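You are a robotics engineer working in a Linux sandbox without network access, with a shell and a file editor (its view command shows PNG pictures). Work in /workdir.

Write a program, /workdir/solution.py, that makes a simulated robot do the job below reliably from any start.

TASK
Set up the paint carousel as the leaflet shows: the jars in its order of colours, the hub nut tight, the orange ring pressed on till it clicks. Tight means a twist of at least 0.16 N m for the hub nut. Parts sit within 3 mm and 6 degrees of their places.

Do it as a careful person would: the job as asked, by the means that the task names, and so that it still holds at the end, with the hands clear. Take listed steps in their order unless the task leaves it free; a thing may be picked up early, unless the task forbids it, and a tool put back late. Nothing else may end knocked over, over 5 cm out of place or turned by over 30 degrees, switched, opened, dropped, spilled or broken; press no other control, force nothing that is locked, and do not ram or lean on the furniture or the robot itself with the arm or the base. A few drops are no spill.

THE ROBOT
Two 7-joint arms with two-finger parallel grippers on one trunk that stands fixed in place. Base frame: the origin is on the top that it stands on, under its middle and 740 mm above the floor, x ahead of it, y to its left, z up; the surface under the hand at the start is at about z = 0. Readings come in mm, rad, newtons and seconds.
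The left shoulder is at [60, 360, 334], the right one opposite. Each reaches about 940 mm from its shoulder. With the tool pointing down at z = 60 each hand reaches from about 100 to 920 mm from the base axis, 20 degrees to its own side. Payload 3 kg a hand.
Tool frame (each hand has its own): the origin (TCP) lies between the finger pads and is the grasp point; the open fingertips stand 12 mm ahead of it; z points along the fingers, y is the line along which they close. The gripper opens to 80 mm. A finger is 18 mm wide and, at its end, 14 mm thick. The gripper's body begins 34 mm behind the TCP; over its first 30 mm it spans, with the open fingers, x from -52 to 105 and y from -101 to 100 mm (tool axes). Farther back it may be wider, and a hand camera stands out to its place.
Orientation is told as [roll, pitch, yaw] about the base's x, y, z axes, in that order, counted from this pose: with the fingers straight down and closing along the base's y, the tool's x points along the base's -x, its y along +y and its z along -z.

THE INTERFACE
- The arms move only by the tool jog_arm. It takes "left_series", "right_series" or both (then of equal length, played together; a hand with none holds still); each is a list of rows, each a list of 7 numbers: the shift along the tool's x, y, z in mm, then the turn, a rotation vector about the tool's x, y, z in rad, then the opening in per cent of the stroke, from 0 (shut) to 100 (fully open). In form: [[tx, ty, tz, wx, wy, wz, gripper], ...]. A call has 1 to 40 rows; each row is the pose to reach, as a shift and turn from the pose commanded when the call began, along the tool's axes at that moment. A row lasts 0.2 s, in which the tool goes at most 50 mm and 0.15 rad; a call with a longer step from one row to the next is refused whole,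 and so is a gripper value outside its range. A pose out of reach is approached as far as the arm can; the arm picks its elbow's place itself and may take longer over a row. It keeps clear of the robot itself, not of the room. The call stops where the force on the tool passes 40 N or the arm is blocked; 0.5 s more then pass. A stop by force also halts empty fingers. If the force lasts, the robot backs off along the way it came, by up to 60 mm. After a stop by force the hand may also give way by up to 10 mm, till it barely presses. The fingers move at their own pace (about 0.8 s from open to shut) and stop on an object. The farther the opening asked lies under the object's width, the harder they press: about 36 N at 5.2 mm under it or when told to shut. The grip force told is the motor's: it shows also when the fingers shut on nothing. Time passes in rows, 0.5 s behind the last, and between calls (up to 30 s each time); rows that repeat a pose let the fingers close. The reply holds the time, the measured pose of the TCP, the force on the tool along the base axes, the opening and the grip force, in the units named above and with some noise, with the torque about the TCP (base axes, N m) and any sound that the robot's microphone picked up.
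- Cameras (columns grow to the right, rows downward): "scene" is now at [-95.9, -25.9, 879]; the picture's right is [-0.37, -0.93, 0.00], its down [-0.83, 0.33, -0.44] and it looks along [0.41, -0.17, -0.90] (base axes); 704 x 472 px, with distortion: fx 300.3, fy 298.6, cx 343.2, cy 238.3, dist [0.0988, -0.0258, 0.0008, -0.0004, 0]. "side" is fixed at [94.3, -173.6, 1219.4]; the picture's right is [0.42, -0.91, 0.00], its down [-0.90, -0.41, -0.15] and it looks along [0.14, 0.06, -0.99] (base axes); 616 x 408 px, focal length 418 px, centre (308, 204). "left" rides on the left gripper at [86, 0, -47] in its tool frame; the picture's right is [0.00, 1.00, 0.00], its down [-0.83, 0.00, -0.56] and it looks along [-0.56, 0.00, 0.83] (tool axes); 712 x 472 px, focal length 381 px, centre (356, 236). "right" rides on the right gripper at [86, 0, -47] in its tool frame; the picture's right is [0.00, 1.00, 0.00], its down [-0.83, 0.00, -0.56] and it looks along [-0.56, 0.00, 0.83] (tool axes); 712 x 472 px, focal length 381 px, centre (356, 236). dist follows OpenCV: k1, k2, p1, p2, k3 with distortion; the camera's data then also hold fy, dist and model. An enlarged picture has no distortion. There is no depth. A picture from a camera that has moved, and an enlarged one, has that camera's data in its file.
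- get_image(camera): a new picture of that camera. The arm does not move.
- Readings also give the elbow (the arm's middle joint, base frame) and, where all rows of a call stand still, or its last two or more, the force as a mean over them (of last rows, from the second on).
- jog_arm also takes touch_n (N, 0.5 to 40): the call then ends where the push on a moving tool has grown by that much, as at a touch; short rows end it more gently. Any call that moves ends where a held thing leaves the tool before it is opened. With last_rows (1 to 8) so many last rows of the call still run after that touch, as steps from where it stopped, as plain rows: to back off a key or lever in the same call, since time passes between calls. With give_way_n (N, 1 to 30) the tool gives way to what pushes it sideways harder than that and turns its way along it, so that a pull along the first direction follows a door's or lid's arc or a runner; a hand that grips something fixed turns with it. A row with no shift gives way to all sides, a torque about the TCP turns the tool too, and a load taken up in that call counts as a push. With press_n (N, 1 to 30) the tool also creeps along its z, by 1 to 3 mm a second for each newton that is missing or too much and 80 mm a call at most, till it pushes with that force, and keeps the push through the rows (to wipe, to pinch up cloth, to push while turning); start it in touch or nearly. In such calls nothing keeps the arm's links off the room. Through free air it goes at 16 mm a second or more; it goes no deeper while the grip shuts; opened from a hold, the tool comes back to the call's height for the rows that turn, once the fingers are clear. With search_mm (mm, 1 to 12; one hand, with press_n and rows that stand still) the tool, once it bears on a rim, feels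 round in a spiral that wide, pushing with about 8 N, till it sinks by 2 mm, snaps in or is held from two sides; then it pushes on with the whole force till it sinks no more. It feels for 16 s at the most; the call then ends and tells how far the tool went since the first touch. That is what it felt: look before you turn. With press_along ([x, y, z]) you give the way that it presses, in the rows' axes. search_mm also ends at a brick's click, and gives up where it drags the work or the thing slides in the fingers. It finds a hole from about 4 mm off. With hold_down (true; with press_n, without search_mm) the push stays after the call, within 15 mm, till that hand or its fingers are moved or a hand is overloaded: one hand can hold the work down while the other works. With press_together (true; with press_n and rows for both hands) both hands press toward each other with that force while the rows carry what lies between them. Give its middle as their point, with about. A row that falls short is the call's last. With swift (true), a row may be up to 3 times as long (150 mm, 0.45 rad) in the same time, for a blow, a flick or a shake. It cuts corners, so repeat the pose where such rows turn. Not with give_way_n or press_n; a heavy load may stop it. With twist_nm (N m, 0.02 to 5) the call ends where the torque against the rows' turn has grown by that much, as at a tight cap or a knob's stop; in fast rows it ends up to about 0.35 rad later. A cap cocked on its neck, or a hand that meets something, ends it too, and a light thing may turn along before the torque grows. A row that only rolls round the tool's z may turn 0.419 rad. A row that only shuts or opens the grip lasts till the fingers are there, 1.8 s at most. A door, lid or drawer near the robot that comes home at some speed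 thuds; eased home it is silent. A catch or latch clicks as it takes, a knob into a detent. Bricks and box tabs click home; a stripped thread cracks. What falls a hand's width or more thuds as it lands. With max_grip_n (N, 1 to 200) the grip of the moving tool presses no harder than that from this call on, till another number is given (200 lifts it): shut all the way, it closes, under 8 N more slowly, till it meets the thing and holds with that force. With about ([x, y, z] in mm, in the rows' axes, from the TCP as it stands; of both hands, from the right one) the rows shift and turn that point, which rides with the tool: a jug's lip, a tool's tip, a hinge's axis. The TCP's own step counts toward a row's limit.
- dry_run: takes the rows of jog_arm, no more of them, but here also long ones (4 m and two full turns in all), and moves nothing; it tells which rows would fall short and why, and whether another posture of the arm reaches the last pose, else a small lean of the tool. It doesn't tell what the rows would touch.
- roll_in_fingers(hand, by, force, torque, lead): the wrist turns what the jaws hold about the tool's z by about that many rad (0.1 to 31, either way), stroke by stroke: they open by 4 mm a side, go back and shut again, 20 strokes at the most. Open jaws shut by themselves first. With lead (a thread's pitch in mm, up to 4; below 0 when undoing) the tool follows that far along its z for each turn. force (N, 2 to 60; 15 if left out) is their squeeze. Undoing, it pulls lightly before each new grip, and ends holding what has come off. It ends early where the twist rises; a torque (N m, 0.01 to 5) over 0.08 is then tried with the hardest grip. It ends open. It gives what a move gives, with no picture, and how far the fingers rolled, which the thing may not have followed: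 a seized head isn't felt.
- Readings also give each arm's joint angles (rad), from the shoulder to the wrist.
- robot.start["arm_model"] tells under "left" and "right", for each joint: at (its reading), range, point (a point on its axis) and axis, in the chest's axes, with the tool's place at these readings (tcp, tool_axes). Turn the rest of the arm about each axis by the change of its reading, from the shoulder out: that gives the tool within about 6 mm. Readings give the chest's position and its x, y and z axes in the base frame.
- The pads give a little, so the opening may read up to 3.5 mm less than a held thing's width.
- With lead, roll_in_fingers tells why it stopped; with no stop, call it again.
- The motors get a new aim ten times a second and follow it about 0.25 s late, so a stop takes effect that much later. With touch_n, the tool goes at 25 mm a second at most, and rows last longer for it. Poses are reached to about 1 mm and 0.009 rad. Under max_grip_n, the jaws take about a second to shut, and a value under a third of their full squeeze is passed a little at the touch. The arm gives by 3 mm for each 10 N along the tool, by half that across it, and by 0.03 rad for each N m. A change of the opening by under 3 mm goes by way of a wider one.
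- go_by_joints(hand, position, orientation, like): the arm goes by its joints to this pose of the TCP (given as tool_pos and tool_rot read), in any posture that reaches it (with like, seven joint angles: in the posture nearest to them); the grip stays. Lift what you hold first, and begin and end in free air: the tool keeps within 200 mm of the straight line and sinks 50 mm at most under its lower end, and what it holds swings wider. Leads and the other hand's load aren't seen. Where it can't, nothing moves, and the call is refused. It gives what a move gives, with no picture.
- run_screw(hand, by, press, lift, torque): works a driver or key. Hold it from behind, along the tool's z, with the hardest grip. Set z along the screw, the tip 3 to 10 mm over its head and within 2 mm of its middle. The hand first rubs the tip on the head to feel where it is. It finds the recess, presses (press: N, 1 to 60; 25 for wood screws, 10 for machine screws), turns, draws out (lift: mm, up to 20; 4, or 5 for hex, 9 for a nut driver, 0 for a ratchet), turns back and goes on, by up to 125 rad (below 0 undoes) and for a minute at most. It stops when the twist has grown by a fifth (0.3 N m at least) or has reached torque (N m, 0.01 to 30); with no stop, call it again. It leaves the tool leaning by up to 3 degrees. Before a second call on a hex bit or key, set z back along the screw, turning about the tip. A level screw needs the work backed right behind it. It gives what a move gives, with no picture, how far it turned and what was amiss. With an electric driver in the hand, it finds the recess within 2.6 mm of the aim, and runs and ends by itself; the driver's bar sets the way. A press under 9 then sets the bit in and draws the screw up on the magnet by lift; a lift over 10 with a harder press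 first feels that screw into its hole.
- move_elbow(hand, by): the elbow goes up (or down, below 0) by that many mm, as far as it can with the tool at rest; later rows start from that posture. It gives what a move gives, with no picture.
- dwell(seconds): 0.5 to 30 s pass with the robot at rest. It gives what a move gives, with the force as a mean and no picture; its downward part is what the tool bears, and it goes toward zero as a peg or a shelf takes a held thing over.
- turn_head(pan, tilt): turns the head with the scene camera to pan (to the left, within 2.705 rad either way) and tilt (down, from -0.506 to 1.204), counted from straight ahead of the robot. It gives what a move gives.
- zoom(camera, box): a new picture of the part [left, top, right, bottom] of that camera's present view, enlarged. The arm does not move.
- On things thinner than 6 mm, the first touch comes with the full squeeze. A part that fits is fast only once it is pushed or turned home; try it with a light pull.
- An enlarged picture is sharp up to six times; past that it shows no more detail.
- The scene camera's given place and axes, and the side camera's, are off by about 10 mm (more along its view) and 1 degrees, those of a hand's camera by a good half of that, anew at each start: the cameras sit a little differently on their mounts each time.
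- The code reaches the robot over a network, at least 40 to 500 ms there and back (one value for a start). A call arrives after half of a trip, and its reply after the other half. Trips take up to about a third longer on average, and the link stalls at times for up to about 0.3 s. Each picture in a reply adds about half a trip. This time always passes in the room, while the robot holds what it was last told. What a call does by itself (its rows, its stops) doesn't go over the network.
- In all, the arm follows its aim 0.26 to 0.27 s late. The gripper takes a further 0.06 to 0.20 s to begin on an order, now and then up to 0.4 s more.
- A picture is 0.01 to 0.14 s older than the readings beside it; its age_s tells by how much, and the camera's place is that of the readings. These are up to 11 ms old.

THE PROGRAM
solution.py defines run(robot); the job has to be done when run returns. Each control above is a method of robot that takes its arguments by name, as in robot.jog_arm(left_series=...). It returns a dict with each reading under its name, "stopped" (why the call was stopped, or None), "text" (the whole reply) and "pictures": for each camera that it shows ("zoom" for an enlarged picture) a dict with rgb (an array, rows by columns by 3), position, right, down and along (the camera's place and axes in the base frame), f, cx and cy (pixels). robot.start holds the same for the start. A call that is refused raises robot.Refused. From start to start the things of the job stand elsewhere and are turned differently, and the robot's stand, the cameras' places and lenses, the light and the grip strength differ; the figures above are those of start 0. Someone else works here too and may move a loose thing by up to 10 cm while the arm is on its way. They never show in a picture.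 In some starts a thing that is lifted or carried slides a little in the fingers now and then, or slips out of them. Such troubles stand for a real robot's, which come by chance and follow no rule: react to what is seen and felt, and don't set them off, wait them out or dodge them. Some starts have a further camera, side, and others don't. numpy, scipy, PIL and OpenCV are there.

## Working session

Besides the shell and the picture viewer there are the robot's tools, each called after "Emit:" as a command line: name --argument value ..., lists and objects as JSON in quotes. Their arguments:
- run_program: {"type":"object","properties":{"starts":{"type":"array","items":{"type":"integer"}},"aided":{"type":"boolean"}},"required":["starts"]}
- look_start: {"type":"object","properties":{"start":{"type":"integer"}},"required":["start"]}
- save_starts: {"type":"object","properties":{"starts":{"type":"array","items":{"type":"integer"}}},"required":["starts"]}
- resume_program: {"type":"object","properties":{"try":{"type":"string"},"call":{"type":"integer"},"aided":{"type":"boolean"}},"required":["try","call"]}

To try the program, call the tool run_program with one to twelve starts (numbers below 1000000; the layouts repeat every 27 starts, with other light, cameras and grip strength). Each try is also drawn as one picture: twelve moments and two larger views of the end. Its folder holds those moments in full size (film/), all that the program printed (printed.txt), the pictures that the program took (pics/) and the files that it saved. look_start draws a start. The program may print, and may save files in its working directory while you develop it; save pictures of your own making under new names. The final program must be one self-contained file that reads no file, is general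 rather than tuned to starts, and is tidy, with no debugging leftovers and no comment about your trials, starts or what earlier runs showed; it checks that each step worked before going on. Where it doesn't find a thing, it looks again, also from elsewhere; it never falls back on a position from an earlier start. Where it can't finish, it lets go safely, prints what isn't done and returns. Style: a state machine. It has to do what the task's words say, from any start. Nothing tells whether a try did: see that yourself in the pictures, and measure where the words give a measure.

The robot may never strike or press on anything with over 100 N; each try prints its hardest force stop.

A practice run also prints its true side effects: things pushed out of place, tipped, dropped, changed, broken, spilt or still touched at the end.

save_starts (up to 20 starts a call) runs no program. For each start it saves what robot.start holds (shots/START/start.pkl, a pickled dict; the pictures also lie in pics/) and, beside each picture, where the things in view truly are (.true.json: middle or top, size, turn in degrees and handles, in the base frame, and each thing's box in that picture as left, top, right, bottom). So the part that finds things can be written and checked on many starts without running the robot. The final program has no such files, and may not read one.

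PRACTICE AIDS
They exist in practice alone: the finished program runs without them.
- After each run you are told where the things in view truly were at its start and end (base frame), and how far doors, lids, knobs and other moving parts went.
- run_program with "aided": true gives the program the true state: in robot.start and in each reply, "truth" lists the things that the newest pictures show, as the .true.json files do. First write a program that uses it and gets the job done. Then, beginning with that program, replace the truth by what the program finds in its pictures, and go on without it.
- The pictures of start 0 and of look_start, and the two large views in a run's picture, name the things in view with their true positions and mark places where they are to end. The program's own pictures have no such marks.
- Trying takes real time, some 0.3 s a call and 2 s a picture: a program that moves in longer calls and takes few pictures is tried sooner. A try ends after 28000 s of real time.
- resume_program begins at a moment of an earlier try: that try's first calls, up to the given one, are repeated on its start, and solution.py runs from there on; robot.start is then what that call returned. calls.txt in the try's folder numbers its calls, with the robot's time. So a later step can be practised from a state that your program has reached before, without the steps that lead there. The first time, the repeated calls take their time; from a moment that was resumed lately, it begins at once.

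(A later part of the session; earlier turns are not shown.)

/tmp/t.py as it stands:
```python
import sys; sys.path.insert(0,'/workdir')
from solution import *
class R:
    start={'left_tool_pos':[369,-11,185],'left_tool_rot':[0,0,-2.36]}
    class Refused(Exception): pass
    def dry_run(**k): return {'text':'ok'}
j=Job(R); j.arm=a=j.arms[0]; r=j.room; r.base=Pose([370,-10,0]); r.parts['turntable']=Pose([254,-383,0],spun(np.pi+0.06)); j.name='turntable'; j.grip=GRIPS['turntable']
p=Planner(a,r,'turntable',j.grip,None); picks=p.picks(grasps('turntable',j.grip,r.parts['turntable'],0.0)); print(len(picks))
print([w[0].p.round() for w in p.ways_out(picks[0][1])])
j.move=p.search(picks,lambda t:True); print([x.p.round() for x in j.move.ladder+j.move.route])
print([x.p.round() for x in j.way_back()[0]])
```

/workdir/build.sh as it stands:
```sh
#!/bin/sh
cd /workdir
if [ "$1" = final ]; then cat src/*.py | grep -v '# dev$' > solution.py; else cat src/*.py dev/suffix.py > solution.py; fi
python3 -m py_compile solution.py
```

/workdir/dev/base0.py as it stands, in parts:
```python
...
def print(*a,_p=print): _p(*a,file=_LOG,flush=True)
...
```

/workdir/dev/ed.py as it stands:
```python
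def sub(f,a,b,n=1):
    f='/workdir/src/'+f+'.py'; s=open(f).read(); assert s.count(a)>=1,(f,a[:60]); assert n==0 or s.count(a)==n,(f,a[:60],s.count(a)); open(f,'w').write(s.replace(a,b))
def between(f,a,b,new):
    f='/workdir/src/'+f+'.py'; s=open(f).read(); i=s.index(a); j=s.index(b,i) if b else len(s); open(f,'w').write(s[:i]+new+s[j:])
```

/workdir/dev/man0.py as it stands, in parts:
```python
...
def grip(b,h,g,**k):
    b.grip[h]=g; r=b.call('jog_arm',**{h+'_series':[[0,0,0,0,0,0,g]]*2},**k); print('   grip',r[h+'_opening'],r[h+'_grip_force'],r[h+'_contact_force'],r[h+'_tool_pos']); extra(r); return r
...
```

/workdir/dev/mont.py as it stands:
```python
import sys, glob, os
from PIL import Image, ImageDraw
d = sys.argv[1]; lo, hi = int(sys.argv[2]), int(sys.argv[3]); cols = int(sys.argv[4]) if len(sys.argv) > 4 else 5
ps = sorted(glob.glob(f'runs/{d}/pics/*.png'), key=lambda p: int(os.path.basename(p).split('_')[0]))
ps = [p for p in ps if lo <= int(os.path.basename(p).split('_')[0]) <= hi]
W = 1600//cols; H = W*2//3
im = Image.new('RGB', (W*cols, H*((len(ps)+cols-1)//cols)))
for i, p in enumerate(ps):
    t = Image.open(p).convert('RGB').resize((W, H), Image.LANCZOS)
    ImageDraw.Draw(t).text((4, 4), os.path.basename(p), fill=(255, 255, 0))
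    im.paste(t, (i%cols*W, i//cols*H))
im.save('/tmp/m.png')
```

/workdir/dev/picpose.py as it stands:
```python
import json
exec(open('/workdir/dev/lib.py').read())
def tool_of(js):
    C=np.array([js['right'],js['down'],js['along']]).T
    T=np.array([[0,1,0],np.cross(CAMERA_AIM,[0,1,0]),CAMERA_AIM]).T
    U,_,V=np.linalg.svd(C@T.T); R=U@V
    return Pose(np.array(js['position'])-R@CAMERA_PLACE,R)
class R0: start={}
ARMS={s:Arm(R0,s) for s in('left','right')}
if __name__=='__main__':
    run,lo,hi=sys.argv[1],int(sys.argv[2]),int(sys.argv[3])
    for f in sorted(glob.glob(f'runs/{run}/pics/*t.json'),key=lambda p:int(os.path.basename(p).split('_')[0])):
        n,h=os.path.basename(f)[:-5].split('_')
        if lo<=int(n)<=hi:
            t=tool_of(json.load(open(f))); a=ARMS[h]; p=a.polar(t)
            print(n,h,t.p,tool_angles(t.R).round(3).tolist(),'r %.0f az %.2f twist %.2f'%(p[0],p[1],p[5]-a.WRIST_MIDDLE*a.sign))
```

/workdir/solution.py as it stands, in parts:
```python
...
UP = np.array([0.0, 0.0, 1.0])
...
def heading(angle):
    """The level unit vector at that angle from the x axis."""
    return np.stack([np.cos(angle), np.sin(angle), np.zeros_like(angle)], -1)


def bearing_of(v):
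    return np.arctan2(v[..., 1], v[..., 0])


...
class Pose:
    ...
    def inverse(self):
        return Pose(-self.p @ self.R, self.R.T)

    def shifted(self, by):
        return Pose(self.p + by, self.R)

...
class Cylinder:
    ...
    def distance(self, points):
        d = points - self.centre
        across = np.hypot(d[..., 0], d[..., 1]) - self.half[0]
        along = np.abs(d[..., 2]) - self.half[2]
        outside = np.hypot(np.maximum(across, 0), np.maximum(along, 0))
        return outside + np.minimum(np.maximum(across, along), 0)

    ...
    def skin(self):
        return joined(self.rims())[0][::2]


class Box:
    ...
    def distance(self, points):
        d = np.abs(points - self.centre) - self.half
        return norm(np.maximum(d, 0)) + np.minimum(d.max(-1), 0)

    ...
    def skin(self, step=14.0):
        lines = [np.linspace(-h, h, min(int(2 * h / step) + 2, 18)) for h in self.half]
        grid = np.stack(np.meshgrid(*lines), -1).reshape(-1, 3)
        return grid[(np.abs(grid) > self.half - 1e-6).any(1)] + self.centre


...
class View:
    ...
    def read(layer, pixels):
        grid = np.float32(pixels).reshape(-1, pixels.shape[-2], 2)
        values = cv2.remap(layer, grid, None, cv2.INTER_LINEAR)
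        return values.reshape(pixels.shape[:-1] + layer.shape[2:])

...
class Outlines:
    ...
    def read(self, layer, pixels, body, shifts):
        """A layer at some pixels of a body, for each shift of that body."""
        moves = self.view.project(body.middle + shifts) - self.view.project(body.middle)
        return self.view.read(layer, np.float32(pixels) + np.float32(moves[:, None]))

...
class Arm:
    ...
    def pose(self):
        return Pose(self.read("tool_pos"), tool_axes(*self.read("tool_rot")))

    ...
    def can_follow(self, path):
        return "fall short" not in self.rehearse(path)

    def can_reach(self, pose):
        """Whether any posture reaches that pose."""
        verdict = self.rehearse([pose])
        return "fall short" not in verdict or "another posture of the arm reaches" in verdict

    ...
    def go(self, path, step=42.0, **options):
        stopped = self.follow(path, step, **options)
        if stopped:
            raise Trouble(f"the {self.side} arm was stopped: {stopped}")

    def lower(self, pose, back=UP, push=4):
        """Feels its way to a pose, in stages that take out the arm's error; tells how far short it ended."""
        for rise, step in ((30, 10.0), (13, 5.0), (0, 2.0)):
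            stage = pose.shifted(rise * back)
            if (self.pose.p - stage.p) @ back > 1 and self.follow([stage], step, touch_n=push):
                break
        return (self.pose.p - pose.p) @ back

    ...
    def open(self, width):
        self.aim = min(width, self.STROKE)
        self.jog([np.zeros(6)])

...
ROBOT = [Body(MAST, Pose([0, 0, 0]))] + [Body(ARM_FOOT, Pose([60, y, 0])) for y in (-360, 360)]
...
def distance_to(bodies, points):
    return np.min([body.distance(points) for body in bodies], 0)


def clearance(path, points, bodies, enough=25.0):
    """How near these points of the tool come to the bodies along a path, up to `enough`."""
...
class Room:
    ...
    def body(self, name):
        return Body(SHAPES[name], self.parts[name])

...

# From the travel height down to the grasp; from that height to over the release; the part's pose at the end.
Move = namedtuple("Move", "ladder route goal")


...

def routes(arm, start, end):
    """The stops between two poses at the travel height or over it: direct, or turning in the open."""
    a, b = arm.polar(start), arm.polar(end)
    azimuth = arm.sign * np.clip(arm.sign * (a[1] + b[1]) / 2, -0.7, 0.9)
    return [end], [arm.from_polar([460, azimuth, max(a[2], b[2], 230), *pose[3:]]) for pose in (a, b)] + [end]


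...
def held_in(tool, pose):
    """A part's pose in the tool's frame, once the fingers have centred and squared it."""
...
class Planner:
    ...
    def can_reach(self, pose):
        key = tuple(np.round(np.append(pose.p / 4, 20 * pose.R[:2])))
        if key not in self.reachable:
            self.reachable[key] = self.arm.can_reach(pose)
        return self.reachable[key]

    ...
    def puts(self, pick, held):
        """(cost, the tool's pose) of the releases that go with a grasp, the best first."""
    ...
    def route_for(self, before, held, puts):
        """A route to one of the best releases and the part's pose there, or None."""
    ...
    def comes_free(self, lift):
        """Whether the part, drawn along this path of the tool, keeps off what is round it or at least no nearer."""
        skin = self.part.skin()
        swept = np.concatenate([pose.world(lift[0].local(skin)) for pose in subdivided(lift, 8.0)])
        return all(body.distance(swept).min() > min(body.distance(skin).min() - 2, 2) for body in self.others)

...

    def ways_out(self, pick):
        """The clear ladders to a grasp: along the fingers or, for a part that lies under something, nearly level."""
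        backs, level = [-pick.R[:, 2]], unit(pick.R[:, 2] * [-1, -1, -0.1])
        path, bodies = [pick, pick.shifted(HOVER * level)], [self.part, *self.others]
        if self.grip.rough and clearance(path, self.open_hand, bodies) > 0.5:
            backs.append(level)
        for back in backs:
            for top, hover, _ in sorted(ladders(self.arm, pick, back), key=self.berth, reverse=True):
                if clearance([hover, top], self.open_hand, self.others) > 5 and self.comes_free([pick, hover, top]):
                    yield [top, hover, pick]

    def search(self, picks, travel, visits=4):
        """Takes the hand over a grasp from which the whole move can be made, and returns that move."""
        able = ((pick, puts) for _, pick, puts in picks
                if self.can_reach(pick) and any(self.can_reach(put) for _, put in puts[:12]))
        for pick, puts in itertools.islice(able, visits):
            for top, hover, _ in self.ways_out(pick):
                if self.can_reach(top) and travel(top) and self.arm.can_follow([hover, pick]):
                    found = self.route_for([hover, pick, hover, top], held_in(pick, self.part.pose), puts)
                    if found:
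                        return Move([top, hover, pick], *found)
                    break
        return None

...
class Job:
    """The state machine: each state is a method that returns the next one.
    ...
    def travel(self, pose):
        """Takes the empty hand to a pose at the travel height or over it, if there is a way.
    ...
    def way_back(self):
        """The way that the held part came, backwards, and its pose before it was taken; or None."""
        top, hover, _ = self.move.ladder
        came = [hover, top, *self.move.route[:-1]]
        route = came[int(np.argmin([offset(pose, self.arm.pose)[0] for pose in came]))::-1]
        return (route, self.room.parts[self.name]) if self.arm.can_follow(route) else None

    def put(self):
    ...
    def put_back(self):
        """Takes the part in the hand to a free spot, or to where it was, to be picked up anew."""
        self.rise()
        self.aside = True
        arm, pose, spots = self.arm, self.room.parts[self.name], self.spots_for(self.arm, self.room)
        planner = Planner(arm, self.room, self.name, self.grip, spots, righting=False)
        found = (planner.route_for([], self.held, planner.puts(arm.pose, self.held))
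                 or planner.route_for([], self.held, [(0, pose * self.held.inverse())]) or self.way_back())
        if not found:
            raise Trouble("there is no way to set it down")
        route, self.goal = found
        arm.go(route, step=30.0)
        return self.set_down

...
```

```bash
cd /workdir && python3 dev/picpose.py 046_start213 215 480; python3 dev/mont.py 046_start213 225 480 5; awk '$1>205' runs/046_start213/calls.txt | grep -v dry_run | head -60 | tr '\n' ';'; echo; awk '$1>225 && $1<252' runs/045_start24/calls.txt | tr '\n' ';'; ls runs/046_start213/film
```

```text
222 right [451.19  87.77 107.16] [-0.001, -0.01, 1.57] r 595 az 0.85 twist -0.07
227 right [452.71  87.53  45.18] [0.006, 0.001, 1.571] r 595 az 0.85 twist -0.06
231 right [380.43 179.88 107.06] [-0.004, 0.0, 1.571] r 628 az 1.04 twist -0.25
237 right [380.55 179.37 107.24] [-0.005, -0.002, 1.572] r 627 az 1.03 twist -0.25
249 left [ 256.4  -383.01   83.66] [0.001, 0.002, -2.298] r 769 az -1.31 twist -0.20
255 left [ 254.95 -383.14   22.47] [0.0, -0.005, -2.3] r 768 az -1.31 twist -0.20
258 left [370.83  -8.32 139.49] [-0.014, -0.006, -2.363] r 482 az -0.87 twist -0.71
260 left [370.56 -10.01 142.36] [-0.001, -0.006, -2.354] r 483 az -0.87 twist -0.70
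277 left [ 254.59 -384.63   83.06] [-0.0, 0.0, -2.293] r 770 az -1.32 twist -0.19
289 left [ 255.93 -386.48   84.1 ] [0.006, -0.001, -2.296] r 772 az -1.31 twist -0.20
295 left [ 253.79 -386.62   22.19] [0.003, 0.005, -2.304] r 771 az -1.32 twist -0.20
298 left [370.   -11.46 141.71] [-0.013, -0.004, -2.36] r 484 az -0.88 twist -0.70
300 left [371.77 -10.38 141.75] [-0.007, 0.002, -2.36] r 484 az -0.87 twist -0.70
313 left [ 255.08 -387.24   90.78] [0.0, 0.005, -2.309] r 772 az -1.32 twist -0.21
325 left [ 254.77 -387.99   85.9 ] [0.0, 0.002, -2.308] r 773 az -1.32 twist -0.21
331 left [ 254.69 -386.92   22.1 ] [0.001, -0.0, -2.318] r 772 az -1.32 twist -0.22
417 right [ 239.3  -395.74  261.63] [0.001, 0.351, 0.522] r 183 az -0.20 twist -0.07
420 right [ 245.22 -374.2   261.24] [0.0, 0.352, -1.045] r 186 az -0.08 twist -1.75
429 left [ 257.91 -390.91   84.84] [0.002, -0.003, -2.354] r 777 az -1.31 twist -0.26
435 left [ 256.7  -388.28   21.14] [0.002, -0.004, -2.347] r 774 az -1.31 twist -0.25
438 left [369.23 -10.66 140.68] [-0.013, -0.012, -2.361] r 483 az -0.88 twist -0.70
440 left [371.86 -10.63 140.28] [-0.007, -0.007, -2.352] r 484 az -0.87 twist -0.70
457 left [ 255.08 -388.81   81.09] [0.001, 0.001, -2.346] r 774 az -1.32 twist -0.24
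469 left [ 255.8  -389.21   84.93] [-0.0, 0.003, -2.343] r 774 az -1.32 twist -0.24
474 left [ 255.04 -388.79   22.53] [-0.0, 0.005, -2.343] r 774 az -1.32 twist -0.24
477 left [371.28  -9.01 140.85] [-0.011, -0.006, -2.362] r 483 az -0.87 twist -0.71
206 300.1 s get_image;208 303.3 s jog_arm;209 309.5 s go_by_joints;213 316.5 s go_by_joints;216 319.3 s jog_arm;217 319.4 s get_image;218 321.6 s jog_arm;219 323.3 s jog_arm;220 325.6 s jog_arm;221 327.5 s jog_arm;222 327.7 s get_image;223 329.4 s jog_arm;224 334.3 s jog_arm;225 334.4 s get_image;226 335.7 s jog_arm;227 335.8 s get_image;228 337.1 s jog_arm;230 338.7 s jog_arm;237 344.2 s jog_arm;238 346.4 s jog_arm;239 348.2 s jog_arm;240 350.1 s jog_arm;241 351.6 s jog_arm;242 353.4 s jog_arm;243 353.5 s get_image;250 357.9 s jog_arm;251 359.8 s go_by_joints;254 362.6 s jog_arm;255 362.8 s get_image;256 365.0 s jog_arm;257 366.7 s jog_arm;258 369.1 s jog_arm;259 370.6 s jog_arm;260 370.7 s get_image;261 372.5 s jog_arm;262 377.8 s jog_arm;263 378.0 s get_image;264 379.2 s jog_arm;265 379.4 s get_image;266 380.6 s jog_arm;268 382.2 s jog_arm;271 387.7 s jog_arm;272 390.1 s jog_arm;273 391.8 s jog_arm;274 394.4 s jog_arm;275 395.4 s jog_arm;276 397.6 s jog_arm;277 397.8 s get_image;284 402.4 s jog_arm;285 404.4 s go_by_joints;288 407.3 s jog_arm;289 407.4 s get_image;290 409.7 s jog_arm;291 411.4 s jog_arm;292 413.7 s jog_arm;293 415.6 s jog_arm;294 415.8 s get_image;295 418.1 s jog_arm;296 420.1 s jog_arm;299 422.7 s jog_arm;
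226 336.3 s dry_run;227 337.6 s jog_arm;228 337.8 s dry_run;229 340.5 s jog_arm;230 340.6 s dry_run;231 342.0 s jog_arm;232 342.1 s dry_run;233 344.9 s jog_arm;234 345.0 s dry_run;235 346.5 s jog_arm;236 346.6 s dry_run;237 349.3 s jog_arm;238 349.4 s dry_run;239 350.8 s jog_arm;240 350.9 s dry_run;241 353.7 s jog_arm;242 353.8 s dry_run;243 355.2 s jog_arm;244 355.3 s dry_run;245 358.1 s jog_arm;246 358.2 s dry_run;247 359.6 s jog_arm;248 359.7 s dry_run;249 362.5 s jog_arm;250 362.6 s dry_run;251 363.9 s jog_arm;00_0s.png
01_34s.png
02_60s.png
03_93s.png
04_122s.png
05_153s.png
06_206s.png
07_260s.png
08_328s.png
09_410s.png
10_510s.png
11_625s.png
```

View /tmp/m.png

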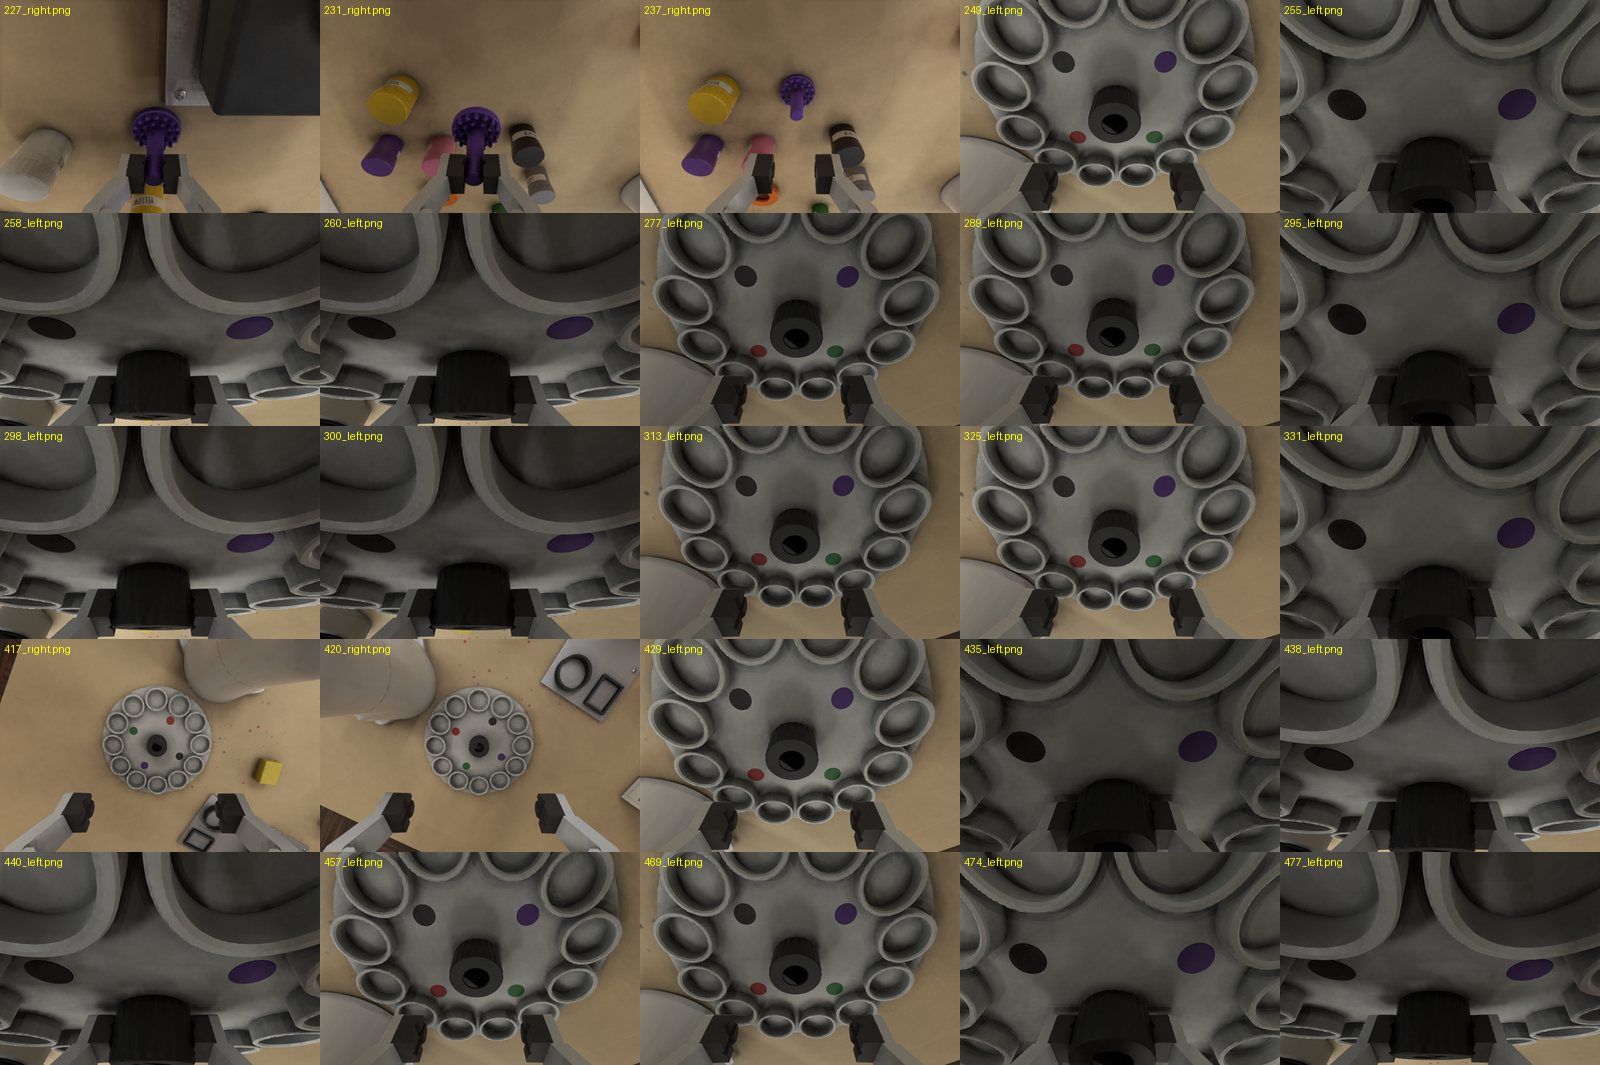

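View /workdir/runs/046_start213/film.png

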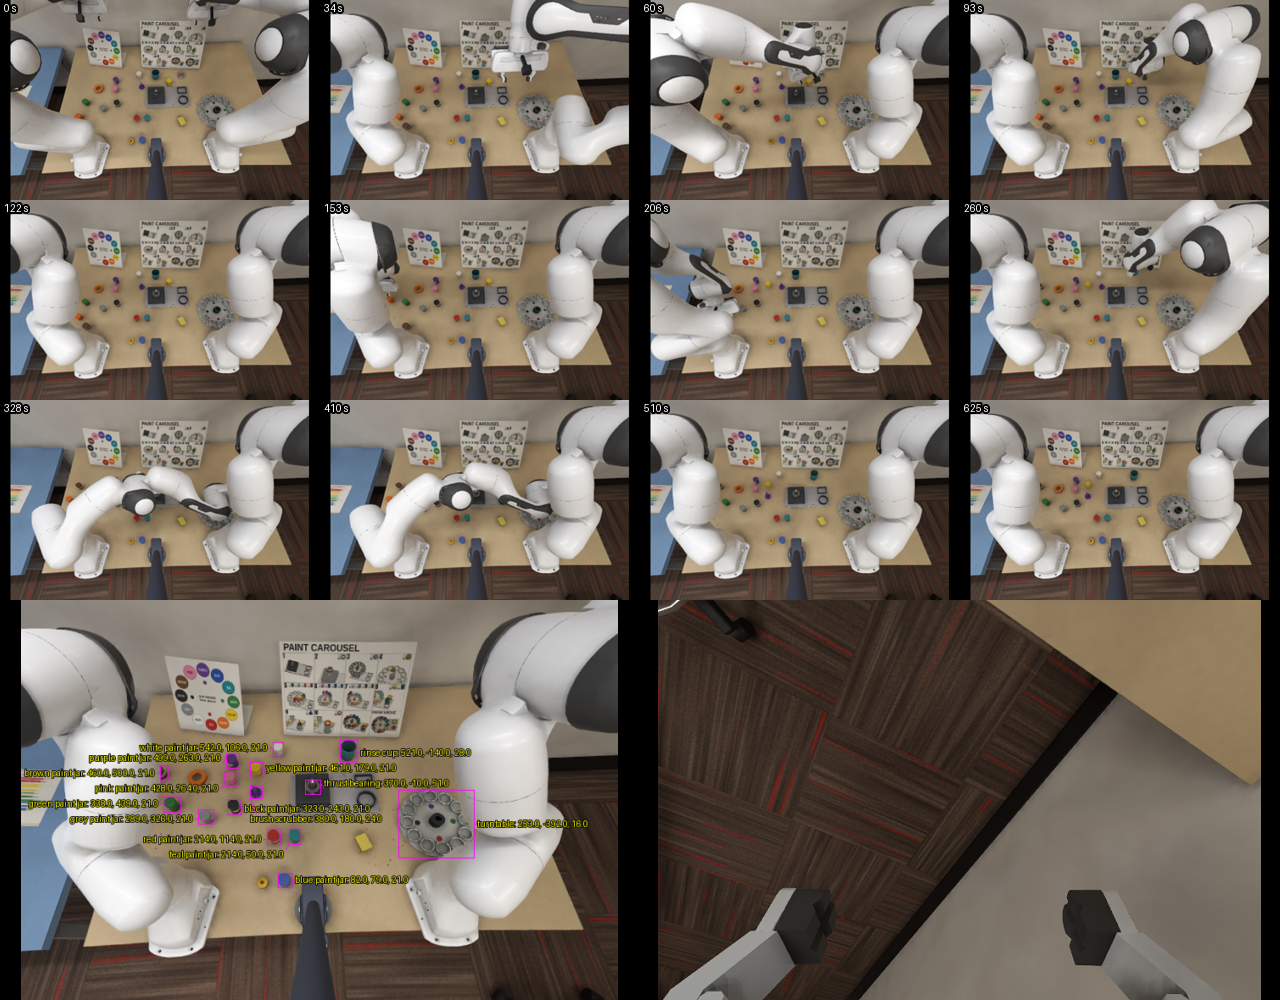

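```bash
cd /workdir && python3 - <<'E'
exec(open('dev/ed.py').read())
sub('g_room','''# From the travel height down to the grasp; from that height to over the release; the part's pose at the end.
Move = namedtuple("Move", "ladder route goal")
''','''# From the travel height down to the grasp; the step aside before the lift; from the travel height to over
# the release; the part's pose at the end.
Move = namedtuple("Move", "ladder sidestep route goal")
''')
sub('g_room','''def routes(arm, start, end):
''','''def lifting(ladder, sidestep):
    """The way from a ladder's grasp to over it, with a step aside just over the table, if there is one."""
    _, hover, pick = ladder
    return [pick.shifted(sidestep + 7 * UP), hover.shifted(sidestep)] if sidestep.any() else [hover]


def routes(arm, start, end):
''')
sub('g_room','''    def ways_out(self, pick):
''','''    def sidestep(self, ladder):
        """The step that takes the turntable's rim away from the robot's body, where it could catch."""
        top, _, pick = ladder
        if self.name == "turntable" and distance_to(ROBOT, self.part.skin()).min() < 40:
            nearest = min(ROBOT, key=lambda body: body.distance(self.part.middle))
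            away = bearing_of(self.part.middle - nearest.pose.p)
            for length, turn in itertools.product((45, 30, 15), (0, 0.6, -0.6)):
                step = length * heading(away + turn)
                path = [pick, *lifting(ladder, step), top]
                if self.comes_free(path) and clearance(path, self.open_hand, self.others) > 3:
                    return step
        return np.zeros(3)

    def ways_out(self, pick):
''')
sub('g_room','''            for top, hover, _ in self.ways_out(pick):
                if self.can_reach(top) and travel(top) and self.arm.can_follow([hover, pick]):
                    found = self.route_for([hover, pick, hover, top], held_in(pick, self.part.pose), puts)
                    if found:
                        return Move([top, hover, pick], *found)
''','''            for ladder in self.ways_out(pick):
                top, hover, _ = ladder
                if self.can_reach(top) and travel(top) and self.arm.can_follow([hover, pick]):
                    step, held = self.sidestep(ladder), held_in(pick, self.part.pose)
                    found = self.route_for([hover, pick, *lifting(ladder, step), top], held, puts)
                    if found:
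                        return Move(ladder, step, *found)
''')
sub('h_job','''        top, hover, _ = self.move.ladder
        caution = {"touch_n": 12} if self.grip.rough else {}
        self.arm.go([hover], step=20.0, **caution)
        self.arm.go([top] + self.move.route, step=30.0)
''','''        ladder, sidestep, route, _ = self.move
        caution = {"touch_n": 12} if self.grip.rough else {}
        self.arm.go(lifting(ladder, sidestep), step=20.0, **caution)
        self.arm.go(ladder[:1] + route, step=30.0)
''')
sub('h_job','''        """The way that the held part came, backwards, and its pose before it was taken; or None."""
        top, hover, _ = self.move.ladder
        came = [hover, top, *self.move.route[:-1]]
''','''        """The way that the held part came, backwards, and its pose where it was lifted; or None."""
        (top, hover, _), sidestep = self.move.ladder, self.move.sidestep
        came = [hover.shifted(sidestep), top, *self.move.route[:-1]]
''')
sub('h_job',"return (route, self.room.parts[self.name]) if","return (route, self.room.parts[self.name].shifted(sidestep)) if")
sub('h_job','''planner.puts(arm.pose, self.held))
                 or planner.route_for([], self.held, [(0, pose * self.held.inverse())]) or self.way_back())''','''planner.puts(arm.pose, self.held)) or self.way_back()
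                 or planner.route_for([], self.held, [(0, pose * self.held.inverse())]))''')
E
cat > dev/ttexp.py <<'E'

import os as _os
_S=int(_os.getcwd().split('start')[-1]); _C=[0]
def choose(self):
    _C[0]+=1
    if _C[0]>1: return None
    self.name='turntable'; return self.plan
def seat(self): return self.put_back
_carry=Job.carry
def carry(self):
    print('SIDESTEP',self.move.sidestep,[p.p for p in self.move.ladder+self.move.route])
    if _S==24: return _carry(self)
    p=self.arm.pose
    for z in range(10,111,10):
        self.arm.go([p.shifted(z*UP)]); print('   M',self.arm.read('moment'))
    self.arm.lower(p,push=15); self.arm.open(54); self.held=None; return None
Job.choose,Job.seat,Job.carry=choose,seat,carry
PATIENCE=1
E
./build.sh final && awk 'length>120' solution.py | wc -l && python3 /tmp/t.py && ./build.sh && cat dev/ttexp.py >> solution.py; grep -v "^[0-9]* [0-9.]* s [a-z_]*$" runs/046_start212/calls.txt | head -3
```

```text
0
24
[array([ 354., -383.,  185.]), array([ 277., -470.,  185.]), array([ 254., -383.,  185.])]
[array([ 354., -383.,  185.]), array([ 254., -383.,   84.]), array([ 254., -383.,   22.]), array([370., -10., 185.]), array([370., -10., 141.])]
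[array([370., -10., 185.]), array([ 354., -383.,  185.]), array([ 299., -388.,   84.])]
```

Emit:
run_program --starts '[24,213]' --aided true

```text
start 24: the program ran to its end; ended at 120 s after 68 calls; force stops 0; side effects: none; picture: runs/047_start24/film.png
truly, at the start (base frame, mm): thrust bearing middle [541.0, -195.0, 6.0], turned 122.0 degrees; turntable middle [255.0, -383.0, 16.0], turned -87.0 degrees; red paint jar middle [214.0, 114.0, 21.0], turned -96.0 degrees; orange paint jar middle [240.0, 463.0, 21.0], turned -157.0 degrees; yellow paint jar middle [473.0, -100.0, 21.0], turned -17.0 degrees; green paint jar middle [337.0, 439.0, 21.0], turned 110.0 degrees; teal paint jar middle [214.0, 50.0, 21.0], turned 73.0 degrees; blue paint jar middle [82.0, 79.0, 21.0], turned 124.0 degrees; purple paint jar middle [499.0, 263.0, 21.0], turned -166.0 degrees; pink paint jar middle [428.0, 264.0, 21.0], turned 113.0 degrees; brown paint jar middle [179.0, 408.0, 21.0], turned -71.0 degrees; black paint jar middle [322.0, 243.0, 21.0], turned -16.0 degrees; grey paint jar middle [289.0, 326.0, 21.0], turned 58.0 degrees; white paint jar middle [542.0, 106.0, 21.0], turned -106.0 degrees; rinse cup middle [532.0, -11.0, 28.0], turned 6.0 degrees; brush scrubber middle [451.0, 87.0, 24.0], turned -114.0 degrees
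truly, at the end (base frame, mm): thrust bearing middle [541.0, -195.0, 6.0], turned 122.0 degrees; turntable middle [300.0, -389.0, 16.0], turned -87.0 degrees; red paint jar middle [214.0, 114.0, 21.0], turned -96.0 degrees; orange paint jar middle [240.0, 463.0, 21.0], turned -157.0 degrees; yellow paint jar middle [473.0, -100.0, 21.0], turned -17.0 degrees; green paint jar middle [337.0, 439.0, 21.0], turned 110.0 degrees; teal paint jar middle [214.0, 50.0, 21.0], turned 73.0 degrees; blue paint jar middle [82.0, 79.0, 21.0], turned 124.0 degrees; purple paint jar middle [499.0, 263.0, 21.0], turned -166.0 degrees; pink paint jar middle [428.0, 264.0, 21.0], turned 113.0 degrees; brown paint jar middle [179.0, 408.0, 21.0], turned -71.0 degrees; black paint jar middle [322.0, 243.0, 21.0], turned -16.0 degrees; grey paint jar middle [289.0, 326.0, 21.0], turned 58.0 degrees; white paint jar middle [542.0, 106.0, 21.0], turned -106.0 degrees; rinse cup middle [532.0, -11.0, 28.0], turned 6.0 degrees; brush scrubber middle [451.0, 87.0, 24.0], turned -114.0 degrees
left: ['bearing', 'turntable', 'nut', 'red', 'orange', 'yellow', 'green', 'teal', 'blue', 'purple', 'pink', 'brown', 'black', 'grey', 'white', 'sponge', 'cup', 'scrubber', 'ring'] {}

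start 213: the program ran to its end; ended at 122 s after 69 calls; force stops 0; side effects: none; picture: runs/047_start213/film.png
truly, at the start (base frame, mm): thrust bearing middle [541.0, -195.0, 6.0], turned 122.0 degrees; turntable middle [254.0, -383.0, 16.0], turned -87.0 degrees; red paint jar middle [214.0, 114.0, 21.0], turned -96.0 degrees; orange paint jar middle [240.0, 463.0, 21.0], turned -157.0 degrees; yellow paint jar middle [473.0, -101.0, 21.0], turned -17.0 degrees; green paint jar middle [338.0, 439.0, 21.0], turned 110.0 degrees; teal paint jar middle [214.0, 50.0, 21.0], turned 73.0 degrees; blue paint jar middle [82.0, 79.0, 21.0], turned 124.0 degrees; purple paint jar middle [499.0, 263.0, 21.0], turned -166.0 degrees; pink paint jar middle [428.0, 264.0, 21.0], turned 113.0 degrees; brown paint jar middle [179.0, 408.0, 21.0], turned -71.0 degrees; black paint jar middle [323.0, 243.0, 21.0], turned -16.0 degrees; grey paint jar middle [289.0, 326.0, 21.0], turned 58.0 degrees; white paint jar middle [542.0, 106.0, 21.0], turned -106.0 degrees; rinse cup middle [532.0, -12.0, 28.0], turned 6.0 degrees; brush scrubber middle [451.0, 87.0, 24.0], turned -114.0 degrees
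truly, at the end (base frame, mm): thrust bearing middle [541.0, -195.0, 6.0], turned 122.0 degrees; turntable middle [250.0, -385.0, 16.0], turned -87.0 degrees; red paint jar middle [214.0, 114.0, 21.0], turned -96.0 degrees; orange paint jar middle [240.0, 463.0, 21.0], turned -157.0 degrees; yellow paint jar middle [473.0, -101.0, 21.0], turned -17.0 degrees; green paint jar middle [338.0, 439.0, 21.0], turned 110.0 degrees; teal paint jar middle [214.0, 50.0, 21.0], turned 73.0 degrees; blue paint jar middle [82.0, 79.0, 21.0], turned 124.0 degrees; purple paint jar middle [499.0, 263.0, 21.0], turned -166.0 degrees; pink paint jar middle [428.0, 264.0, 21.0], turned 113.0 degrees; brown paint jar middle [179.0, 408.0, 21.0], turned -71.0 degrees; black paint jar middle [323.0, 243.0, 21.0], turned -16.0 degrees; grey paint jar middle [289.0, 326.0, 21.0], turned 58.0 degrees; white paint jar middle [542.0, 106.0, 21.0], turned -106.0 degrees; rinse cup middle [532.0, -12.0, 28.0], turned 6.0 degrees; brush scrubber middle [451.0, 87.0, 24.0], turned -114.0 degrees
left: ['bearing', 'turntable', 'nut', 'red', 'orange', 'yellow', 'green', 'teal', 'blue', 'purple', 'pink', 'brown', 'black', 'grey', 'white', 'sponge', 'cup', 'scrubber', 'ring'] {}
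```

```bash
cd /workdir && ./build.sh final; for s in 24 213; do sed -n '/^GRASP/,$p' runs/047_start$s/log.txt | cut -c1-210; done
```

```text
GRASP turntable real 102
    45 81.8 jog l 5 {'touch_n': 4} [254.3, -383.8, 54.5] [0.0, -0.002, -2.297] F [0.5, 0.0, 0.0] Mz 0.01 o 63.9 q3 0.564
    46 83.3 jog l 5 {'touch_n': 4} [255.7, -382.8, 35.0] [0.0, -0.002, -2.297] F [-0.1, -0.3, -0.2] Mz 0.0 o 63.9 q3 0.552
    47 85.5 jog l 8 {'touch_n': 4} [254.0, -382.4, 21.4] [0.0, -0.003, -2.306] F [0.2, 0.0, 1.1] Mz -0.01 o 63.9 q3 0.546
    48 87.5 jog l 2 {'max_grip_n': 200} [254.1, -382.4, 21.5] [0.002, -0.003, -2.306] F [0.4, 0.8, 1.5] Mz -0.09 o 38.8 q3 0.545
    pic 11 left ('TRUE', [254.0, -383.0, 16.0], -87.0, 0, 'in tool', [-0.5, 0.3, 5.5])
   held [ 0.04  0.   21.5 ] seen [ 0.07  0.   21.02] (0.6990291262135923, 103)
SIDESTEP [44.69 -5.31  0.  ] [array([ 353.89, -383.06,  185.  ]), array([ 254.35, -382.66,   84.  ]), array([ 254.35, -382.66,   22.  ]), array([369.87,  -9.79, 185.  ]), array([369.87,  -9.79, 141.  ])]
CARRY turntable real 111
    50 89.6 jog l 7  [297.8, -386.7, 84.7] [0.004, 0.003, -2.3] F [0.6, -0.1, -2.7] Mz 0.02 o 38.8 q3 0.553
    51 94.4 jog l 20  [369.3, -11.3, 142.2] [-0.004, -0.003, -2.353] F [-0.5, -0.7, -2.4] Mz 0.05 o 38.8 q3 0.812
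ALIGN turntable real 126
    pic 12 left ('TRUE', [369.0, -11.0, 137.0], -90.0, 0, 'in tool', [0.0, -0.4, 5.2])
   slid 0.74 0.79 0.76 0.72 0.65
PUT_BACK turntable real 127
    54 96.1 jog l 4  [369.4, -10.0, 184.5] [-0.005, -0.003, -2.353] F [-0.5, 0.2, -2.6] Mz -0.01 o 38.8 q3 0.892
    56 100.7 jog l 19  [300.3, -389.7, 83.3] [0.004, 0.004, -2.299] F [-0.3, -0.8, -3.3] Mz -0.01 o 38.8 q3 0.552
SET_DOWN turntable real 141
    57 102.8 jog l 5 {'touch_n': 15} [298.0, -387.1, 49.9] [-0.002, -0.002, -2.306] F [-0.3, -0.8, -2.7] Mz -0.02 o 38.8 q3 0.541
    58 104.5 jog l 5 {'touch_n': 15} [298.9, -388.3, 32.8] [-0.002, -0.002, -2.306] F [-0.3, -0.1, -2.9] Mz 0.02 o 38.8 q3 0.531
    59 106.7 jog l 8 {'touch_n': 15} [299.7, -388.6, 21.6] [0.002, -0.003, -2.307] F [-0.2, 0.8, 1.8] Mz -0.03 o 38.8 q3 0.525
RELEASE turntable real 153
    60 107.6 jog l 1  [299.7, -388.4, 19.2] [0.002, -0.003, -2.307] F [0.4, -0.8, 0.4] Mz -0.03 o 53.7 q3 0.524
    61 109.4 jog l 6  [299.6, -387.1, 82.3] [0.0, -0.003, -2.307] F [0.1, 0.7, -0.2] Mz 0.03 o 53.7 q3 0.597
VERIFY_ASIDE turntable real 157
    pic 13 left ('TRUE', [300.0, -389.0, 16.0], -87.0, 0, 'in tool', [-0.9, 1.6, 66.3])
   recognise turntable [ 299.27 -388.23    0.  ] [ 0.24 -0.25  0.  ] 0.010 q 0.71 n 465 None False
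FINISH turntable real 158
    dry 2 fall short: row 2 (row 2: the arm would meet the other arm; short by 23.0 mm and 0.0 rad; no clear posture reaches the last pose from here; it does with the tool turned by [-0.262, -0.017, 0.0] rad ab
    dry 2 fall short: row 2 (row 2: the arm would meet the other arm; short by 114.0 mm and 0.0 rad; no clear posture reaches the last pose from here)
    dry 2 fall short: row 2 (row 2: the arm is stretched; short by 46.0 mm and 0.0 rad; no clear posture reaches the last pose from here; it does with the tool turned by [-0.349, -0.384, 0.0] rad about the base
    66 113.2 go_ l 0  [517.0, 312.0, 410.2] [-0.002, -0.002, -1.152] F [-0.1, 0.3, 0.5] Mz -0.02 o 53.7 q3 -0.033
    67 115.4 go_ l 0  [517.5, 312.4, 409.7] [-0.002, -0.004, -0.106] F [0.7, 0.9, 0.1] Mz 0.0 o 53.7 q3 0.014
    68 120.1 go_ l 0  [301.3, 779.5, 410.2] [0.002, -0.002, 1.046] F [-1.0, 0.1, -0.5] Mz 0.02 o 53.7 q3 1.065
Not done: bearing, turntable, nut, red, orange, yellow, green, teal, blue, purple, pink, brown, black, grey, white, sponge, cup, scrubber, ring
END calls 68 dry 20 real 169
GRASP turntable real 103
    45 84.4 jog l 5 {'touch_n': 4} [253.2, -382.2, 51.2] [-0.002, -0.002, -2.299] F [-0.4, -0.6, 0.4] Mz -0.01 o 63.9 q3 0.564
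    46 86.0 jog l 5 {'touch_n': 4} [255.0, -382.9, 34.6] [0.003, 0.003, -2.299] F [0.3, 0.2, 0.1] Mz -0.02 o 63.9 q3 0.548
    47 88.3 jog l 8 {'touch_n': 4} [254.3, -382.7, 22.0] [-0.004, -0.001, -2.299] F [-0.3, -0.2, 0.2] Mz -0.01 o 63.9 q3 0.545
    48 89.7 jog l 2 {'max_grip_n': 200} [254.1, -382.8, 22.1] [-0.002, -0.003, -2.299] F [-0.4, 0.2, 1.5] Mz 0.04 o 38.6 q3 0.545
    pic 11 left ('TRUE', [254.0, -383.0, 16.0], -87.0, 0, 'in tool', [-0.2, 0.1, 6.1])
   held [ 0.41 -0.   22.1 ] seen [-0.07 -0.   20.98] (0.42105263157894735, 133)
SIDESTEP [44.67 -5.43  0.  ] [array([ 354.51, -383.65,  185.  ]), array([ 254.21, -382.44,   84.  ]), array([ 254.21, -382.44,   22.  ]), array([370.06, -10.28, 185.  ]), array([370.06, -10.28, 141.  ])]
    50 91.0 jog l 2  [254.0, -383.2, 31.9] [-0.004, -0.001, -2.299] F [0.4, -0.9, -3.1] Mz 0.0 o 38.6 q3 0.55
   M [0.01 0.01 0.  ]
    51 92.1 jog l 2  [254.1, -382.0, 40.5] [0.004, 0.0, -2.298] F [-1.3, 0.2, -4.6] Mz 0.04 o 38.6 q3 0.55
   M [-0.08 -0.2   0.04]
    52 93.1 jog l 2  [253.8, -383.4, 50.4] [0.026, 0.001, -2.304] F [-1.7, 0.2, -14.1] Mz 0.05 o 38.8 q3 0.546
   M [-0.45 -1.03  0.05]
    53 94.8 jog l 2  [257.0, -383.3, 67.2] [-0.014, -0.008, -2.285] F [4.0, -3.9, -6.4] Mz 0.31 o 38.7 q3 0.567
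   M [-0.14 -0.49  0.31]
    54 95.8 jog l 2  [256.1, -383.8, 70.8] [0.005, 0.002, -2.292] F [7.3, -5.8, -7.9] Mz 0.49 o 38.8 q3 0.56
   M [-0.25 -0.76  0.49]
    55 96.9 jog l 2  [255.4, -382.7, 83.5] [0.0, -0.009, -2.305] F [6.6, -3.0, -6.0] Mz 0.26 o 39.3 q3 0.574
   M [-0.19 -0.59  0.26]
    56 98.3 jog l 2  [254.0, -383.6, 91.5] [-0.004, 0.0, -2.305] F [6.6, -3.8, -7.1] Mz 0.21 o 39.2 q3 0.731
   M [-0.19 -0.64  0.21]
    57 99.7 jog l 2  [253.9, -381.9, 103.0] [-0.005, -0.003, -2.297] F [5.7, -3.1, -6.8] Mz 0.18 o 39.0 q3 0.824
   M [-0.15 -0.61  0.18]
    58 100.7 jog l 2  [253.5, -383.0, 111.9] [-0.009, -0.003, -2.299] F [4.3, -1.7, -6.7] Mz 0.09 o 38.8 q3 0.827
   M [-0.13 -0.52  0.09]
    59 101.8 jog l 2  [253.7, -382.4, 122.5] [-0.002, -0.007, -2.302] F [4.0, -1.5, -4.2] Mz 0.03 o 38.7 q3 0.894
   M [-0.12 -0.32  0.03]
    60 103.6 jog l 2  [253.9, -382.8, 132.5] [-0.009, -0.004, -2.3] F [3.2, -2.1, -3.7] Mz 0.06 o 38.7 q3 1.438
   M [-0.06 -0.15  0.06]
    61 107.7 jog l 10 {'touch_n': 15} [256.2, -382.1, 54.5] [-0.012, -0.021, -2.307] F [6.3, 1.0, 3.6] Mz -0.18 o 38.8 q3 1.264
    62 109.4 jog l 5 {'touch_n': 15} [249.2, -382.2, 30.8] [-0.002, 0.005, -2.295] F [-0.4, -0.1, -0.3] Mz -0.01 o 38.8 q3 1.183
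    63 111.4 jog l 7 {'touch_n': 15} [252.8, -382.3, 26.3] [0.0, 0.005, -2.299] F [-0.3, 0.6, -1.3] Mz -0.07 o 38.8 q3 1.176 stopped in row 7 (left hand): the force on the tool changed by as much as was asked; 
    64 112.7 jog l 1  [252.8, -382.3, 26.3] [0.0, 0.005, -2.299] F [1.2, 0.4, -0.3] Mz 0.01 o 53.7 q3 1.175
FINISH turntable real 156
    dry 2 fall short: row 2 (row 2: the arm would meet the other arm; short by 56.0 mm and 0.0 rad; no clear posture reaches the last pose from here; it does with the tool turned by [-0.262, -0.017, 0.0] rad ab
    dry 2 fall short: row 2 (row 2: the arm would meet the other arm; short by 116.0 mm and 0.0 rad; no clear posture reaches the last pose from here)
    68 115.2 jog l 7  [352.4, -383.3, 183.9] [-0.002, 0.003, -2.299] F [-0.3, -0.6, -0.4] Mz 0.0 o 53.7 q3 1.194
    69 122.0 go_ l 0  [300.7, 779.7, 410.1] [0.001, 0.002, 1.049] F [0.4, -0.1, -0.3] Mz -0.02 o 53.7 q3 1.066
Not done: bearing, turntable, nut, red, orange, yellow, green, teal, blue, purple, pink, brown, black, grey, white, sponge, cup, scrubber, ring
END calls 69 dry 18 real 166
```

```bash
cd /workdir && ./build.sh final && grep -c "sidestep" solution.py && grep -n "_Spy\|# dev\|_os" solution.py | wc -l && awk 'length>120' solution.py | wc -l && tail -3 solution.py && cp solution.py dev/final_048.py && rm -rf dev/src_048 && cp -r src dev/src_048 && ls runs | tail -4
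```

```text
10
0
0

def run(robot):
    Job(robot).run()
046_start212
046_start213
047_start213
047_start24
```

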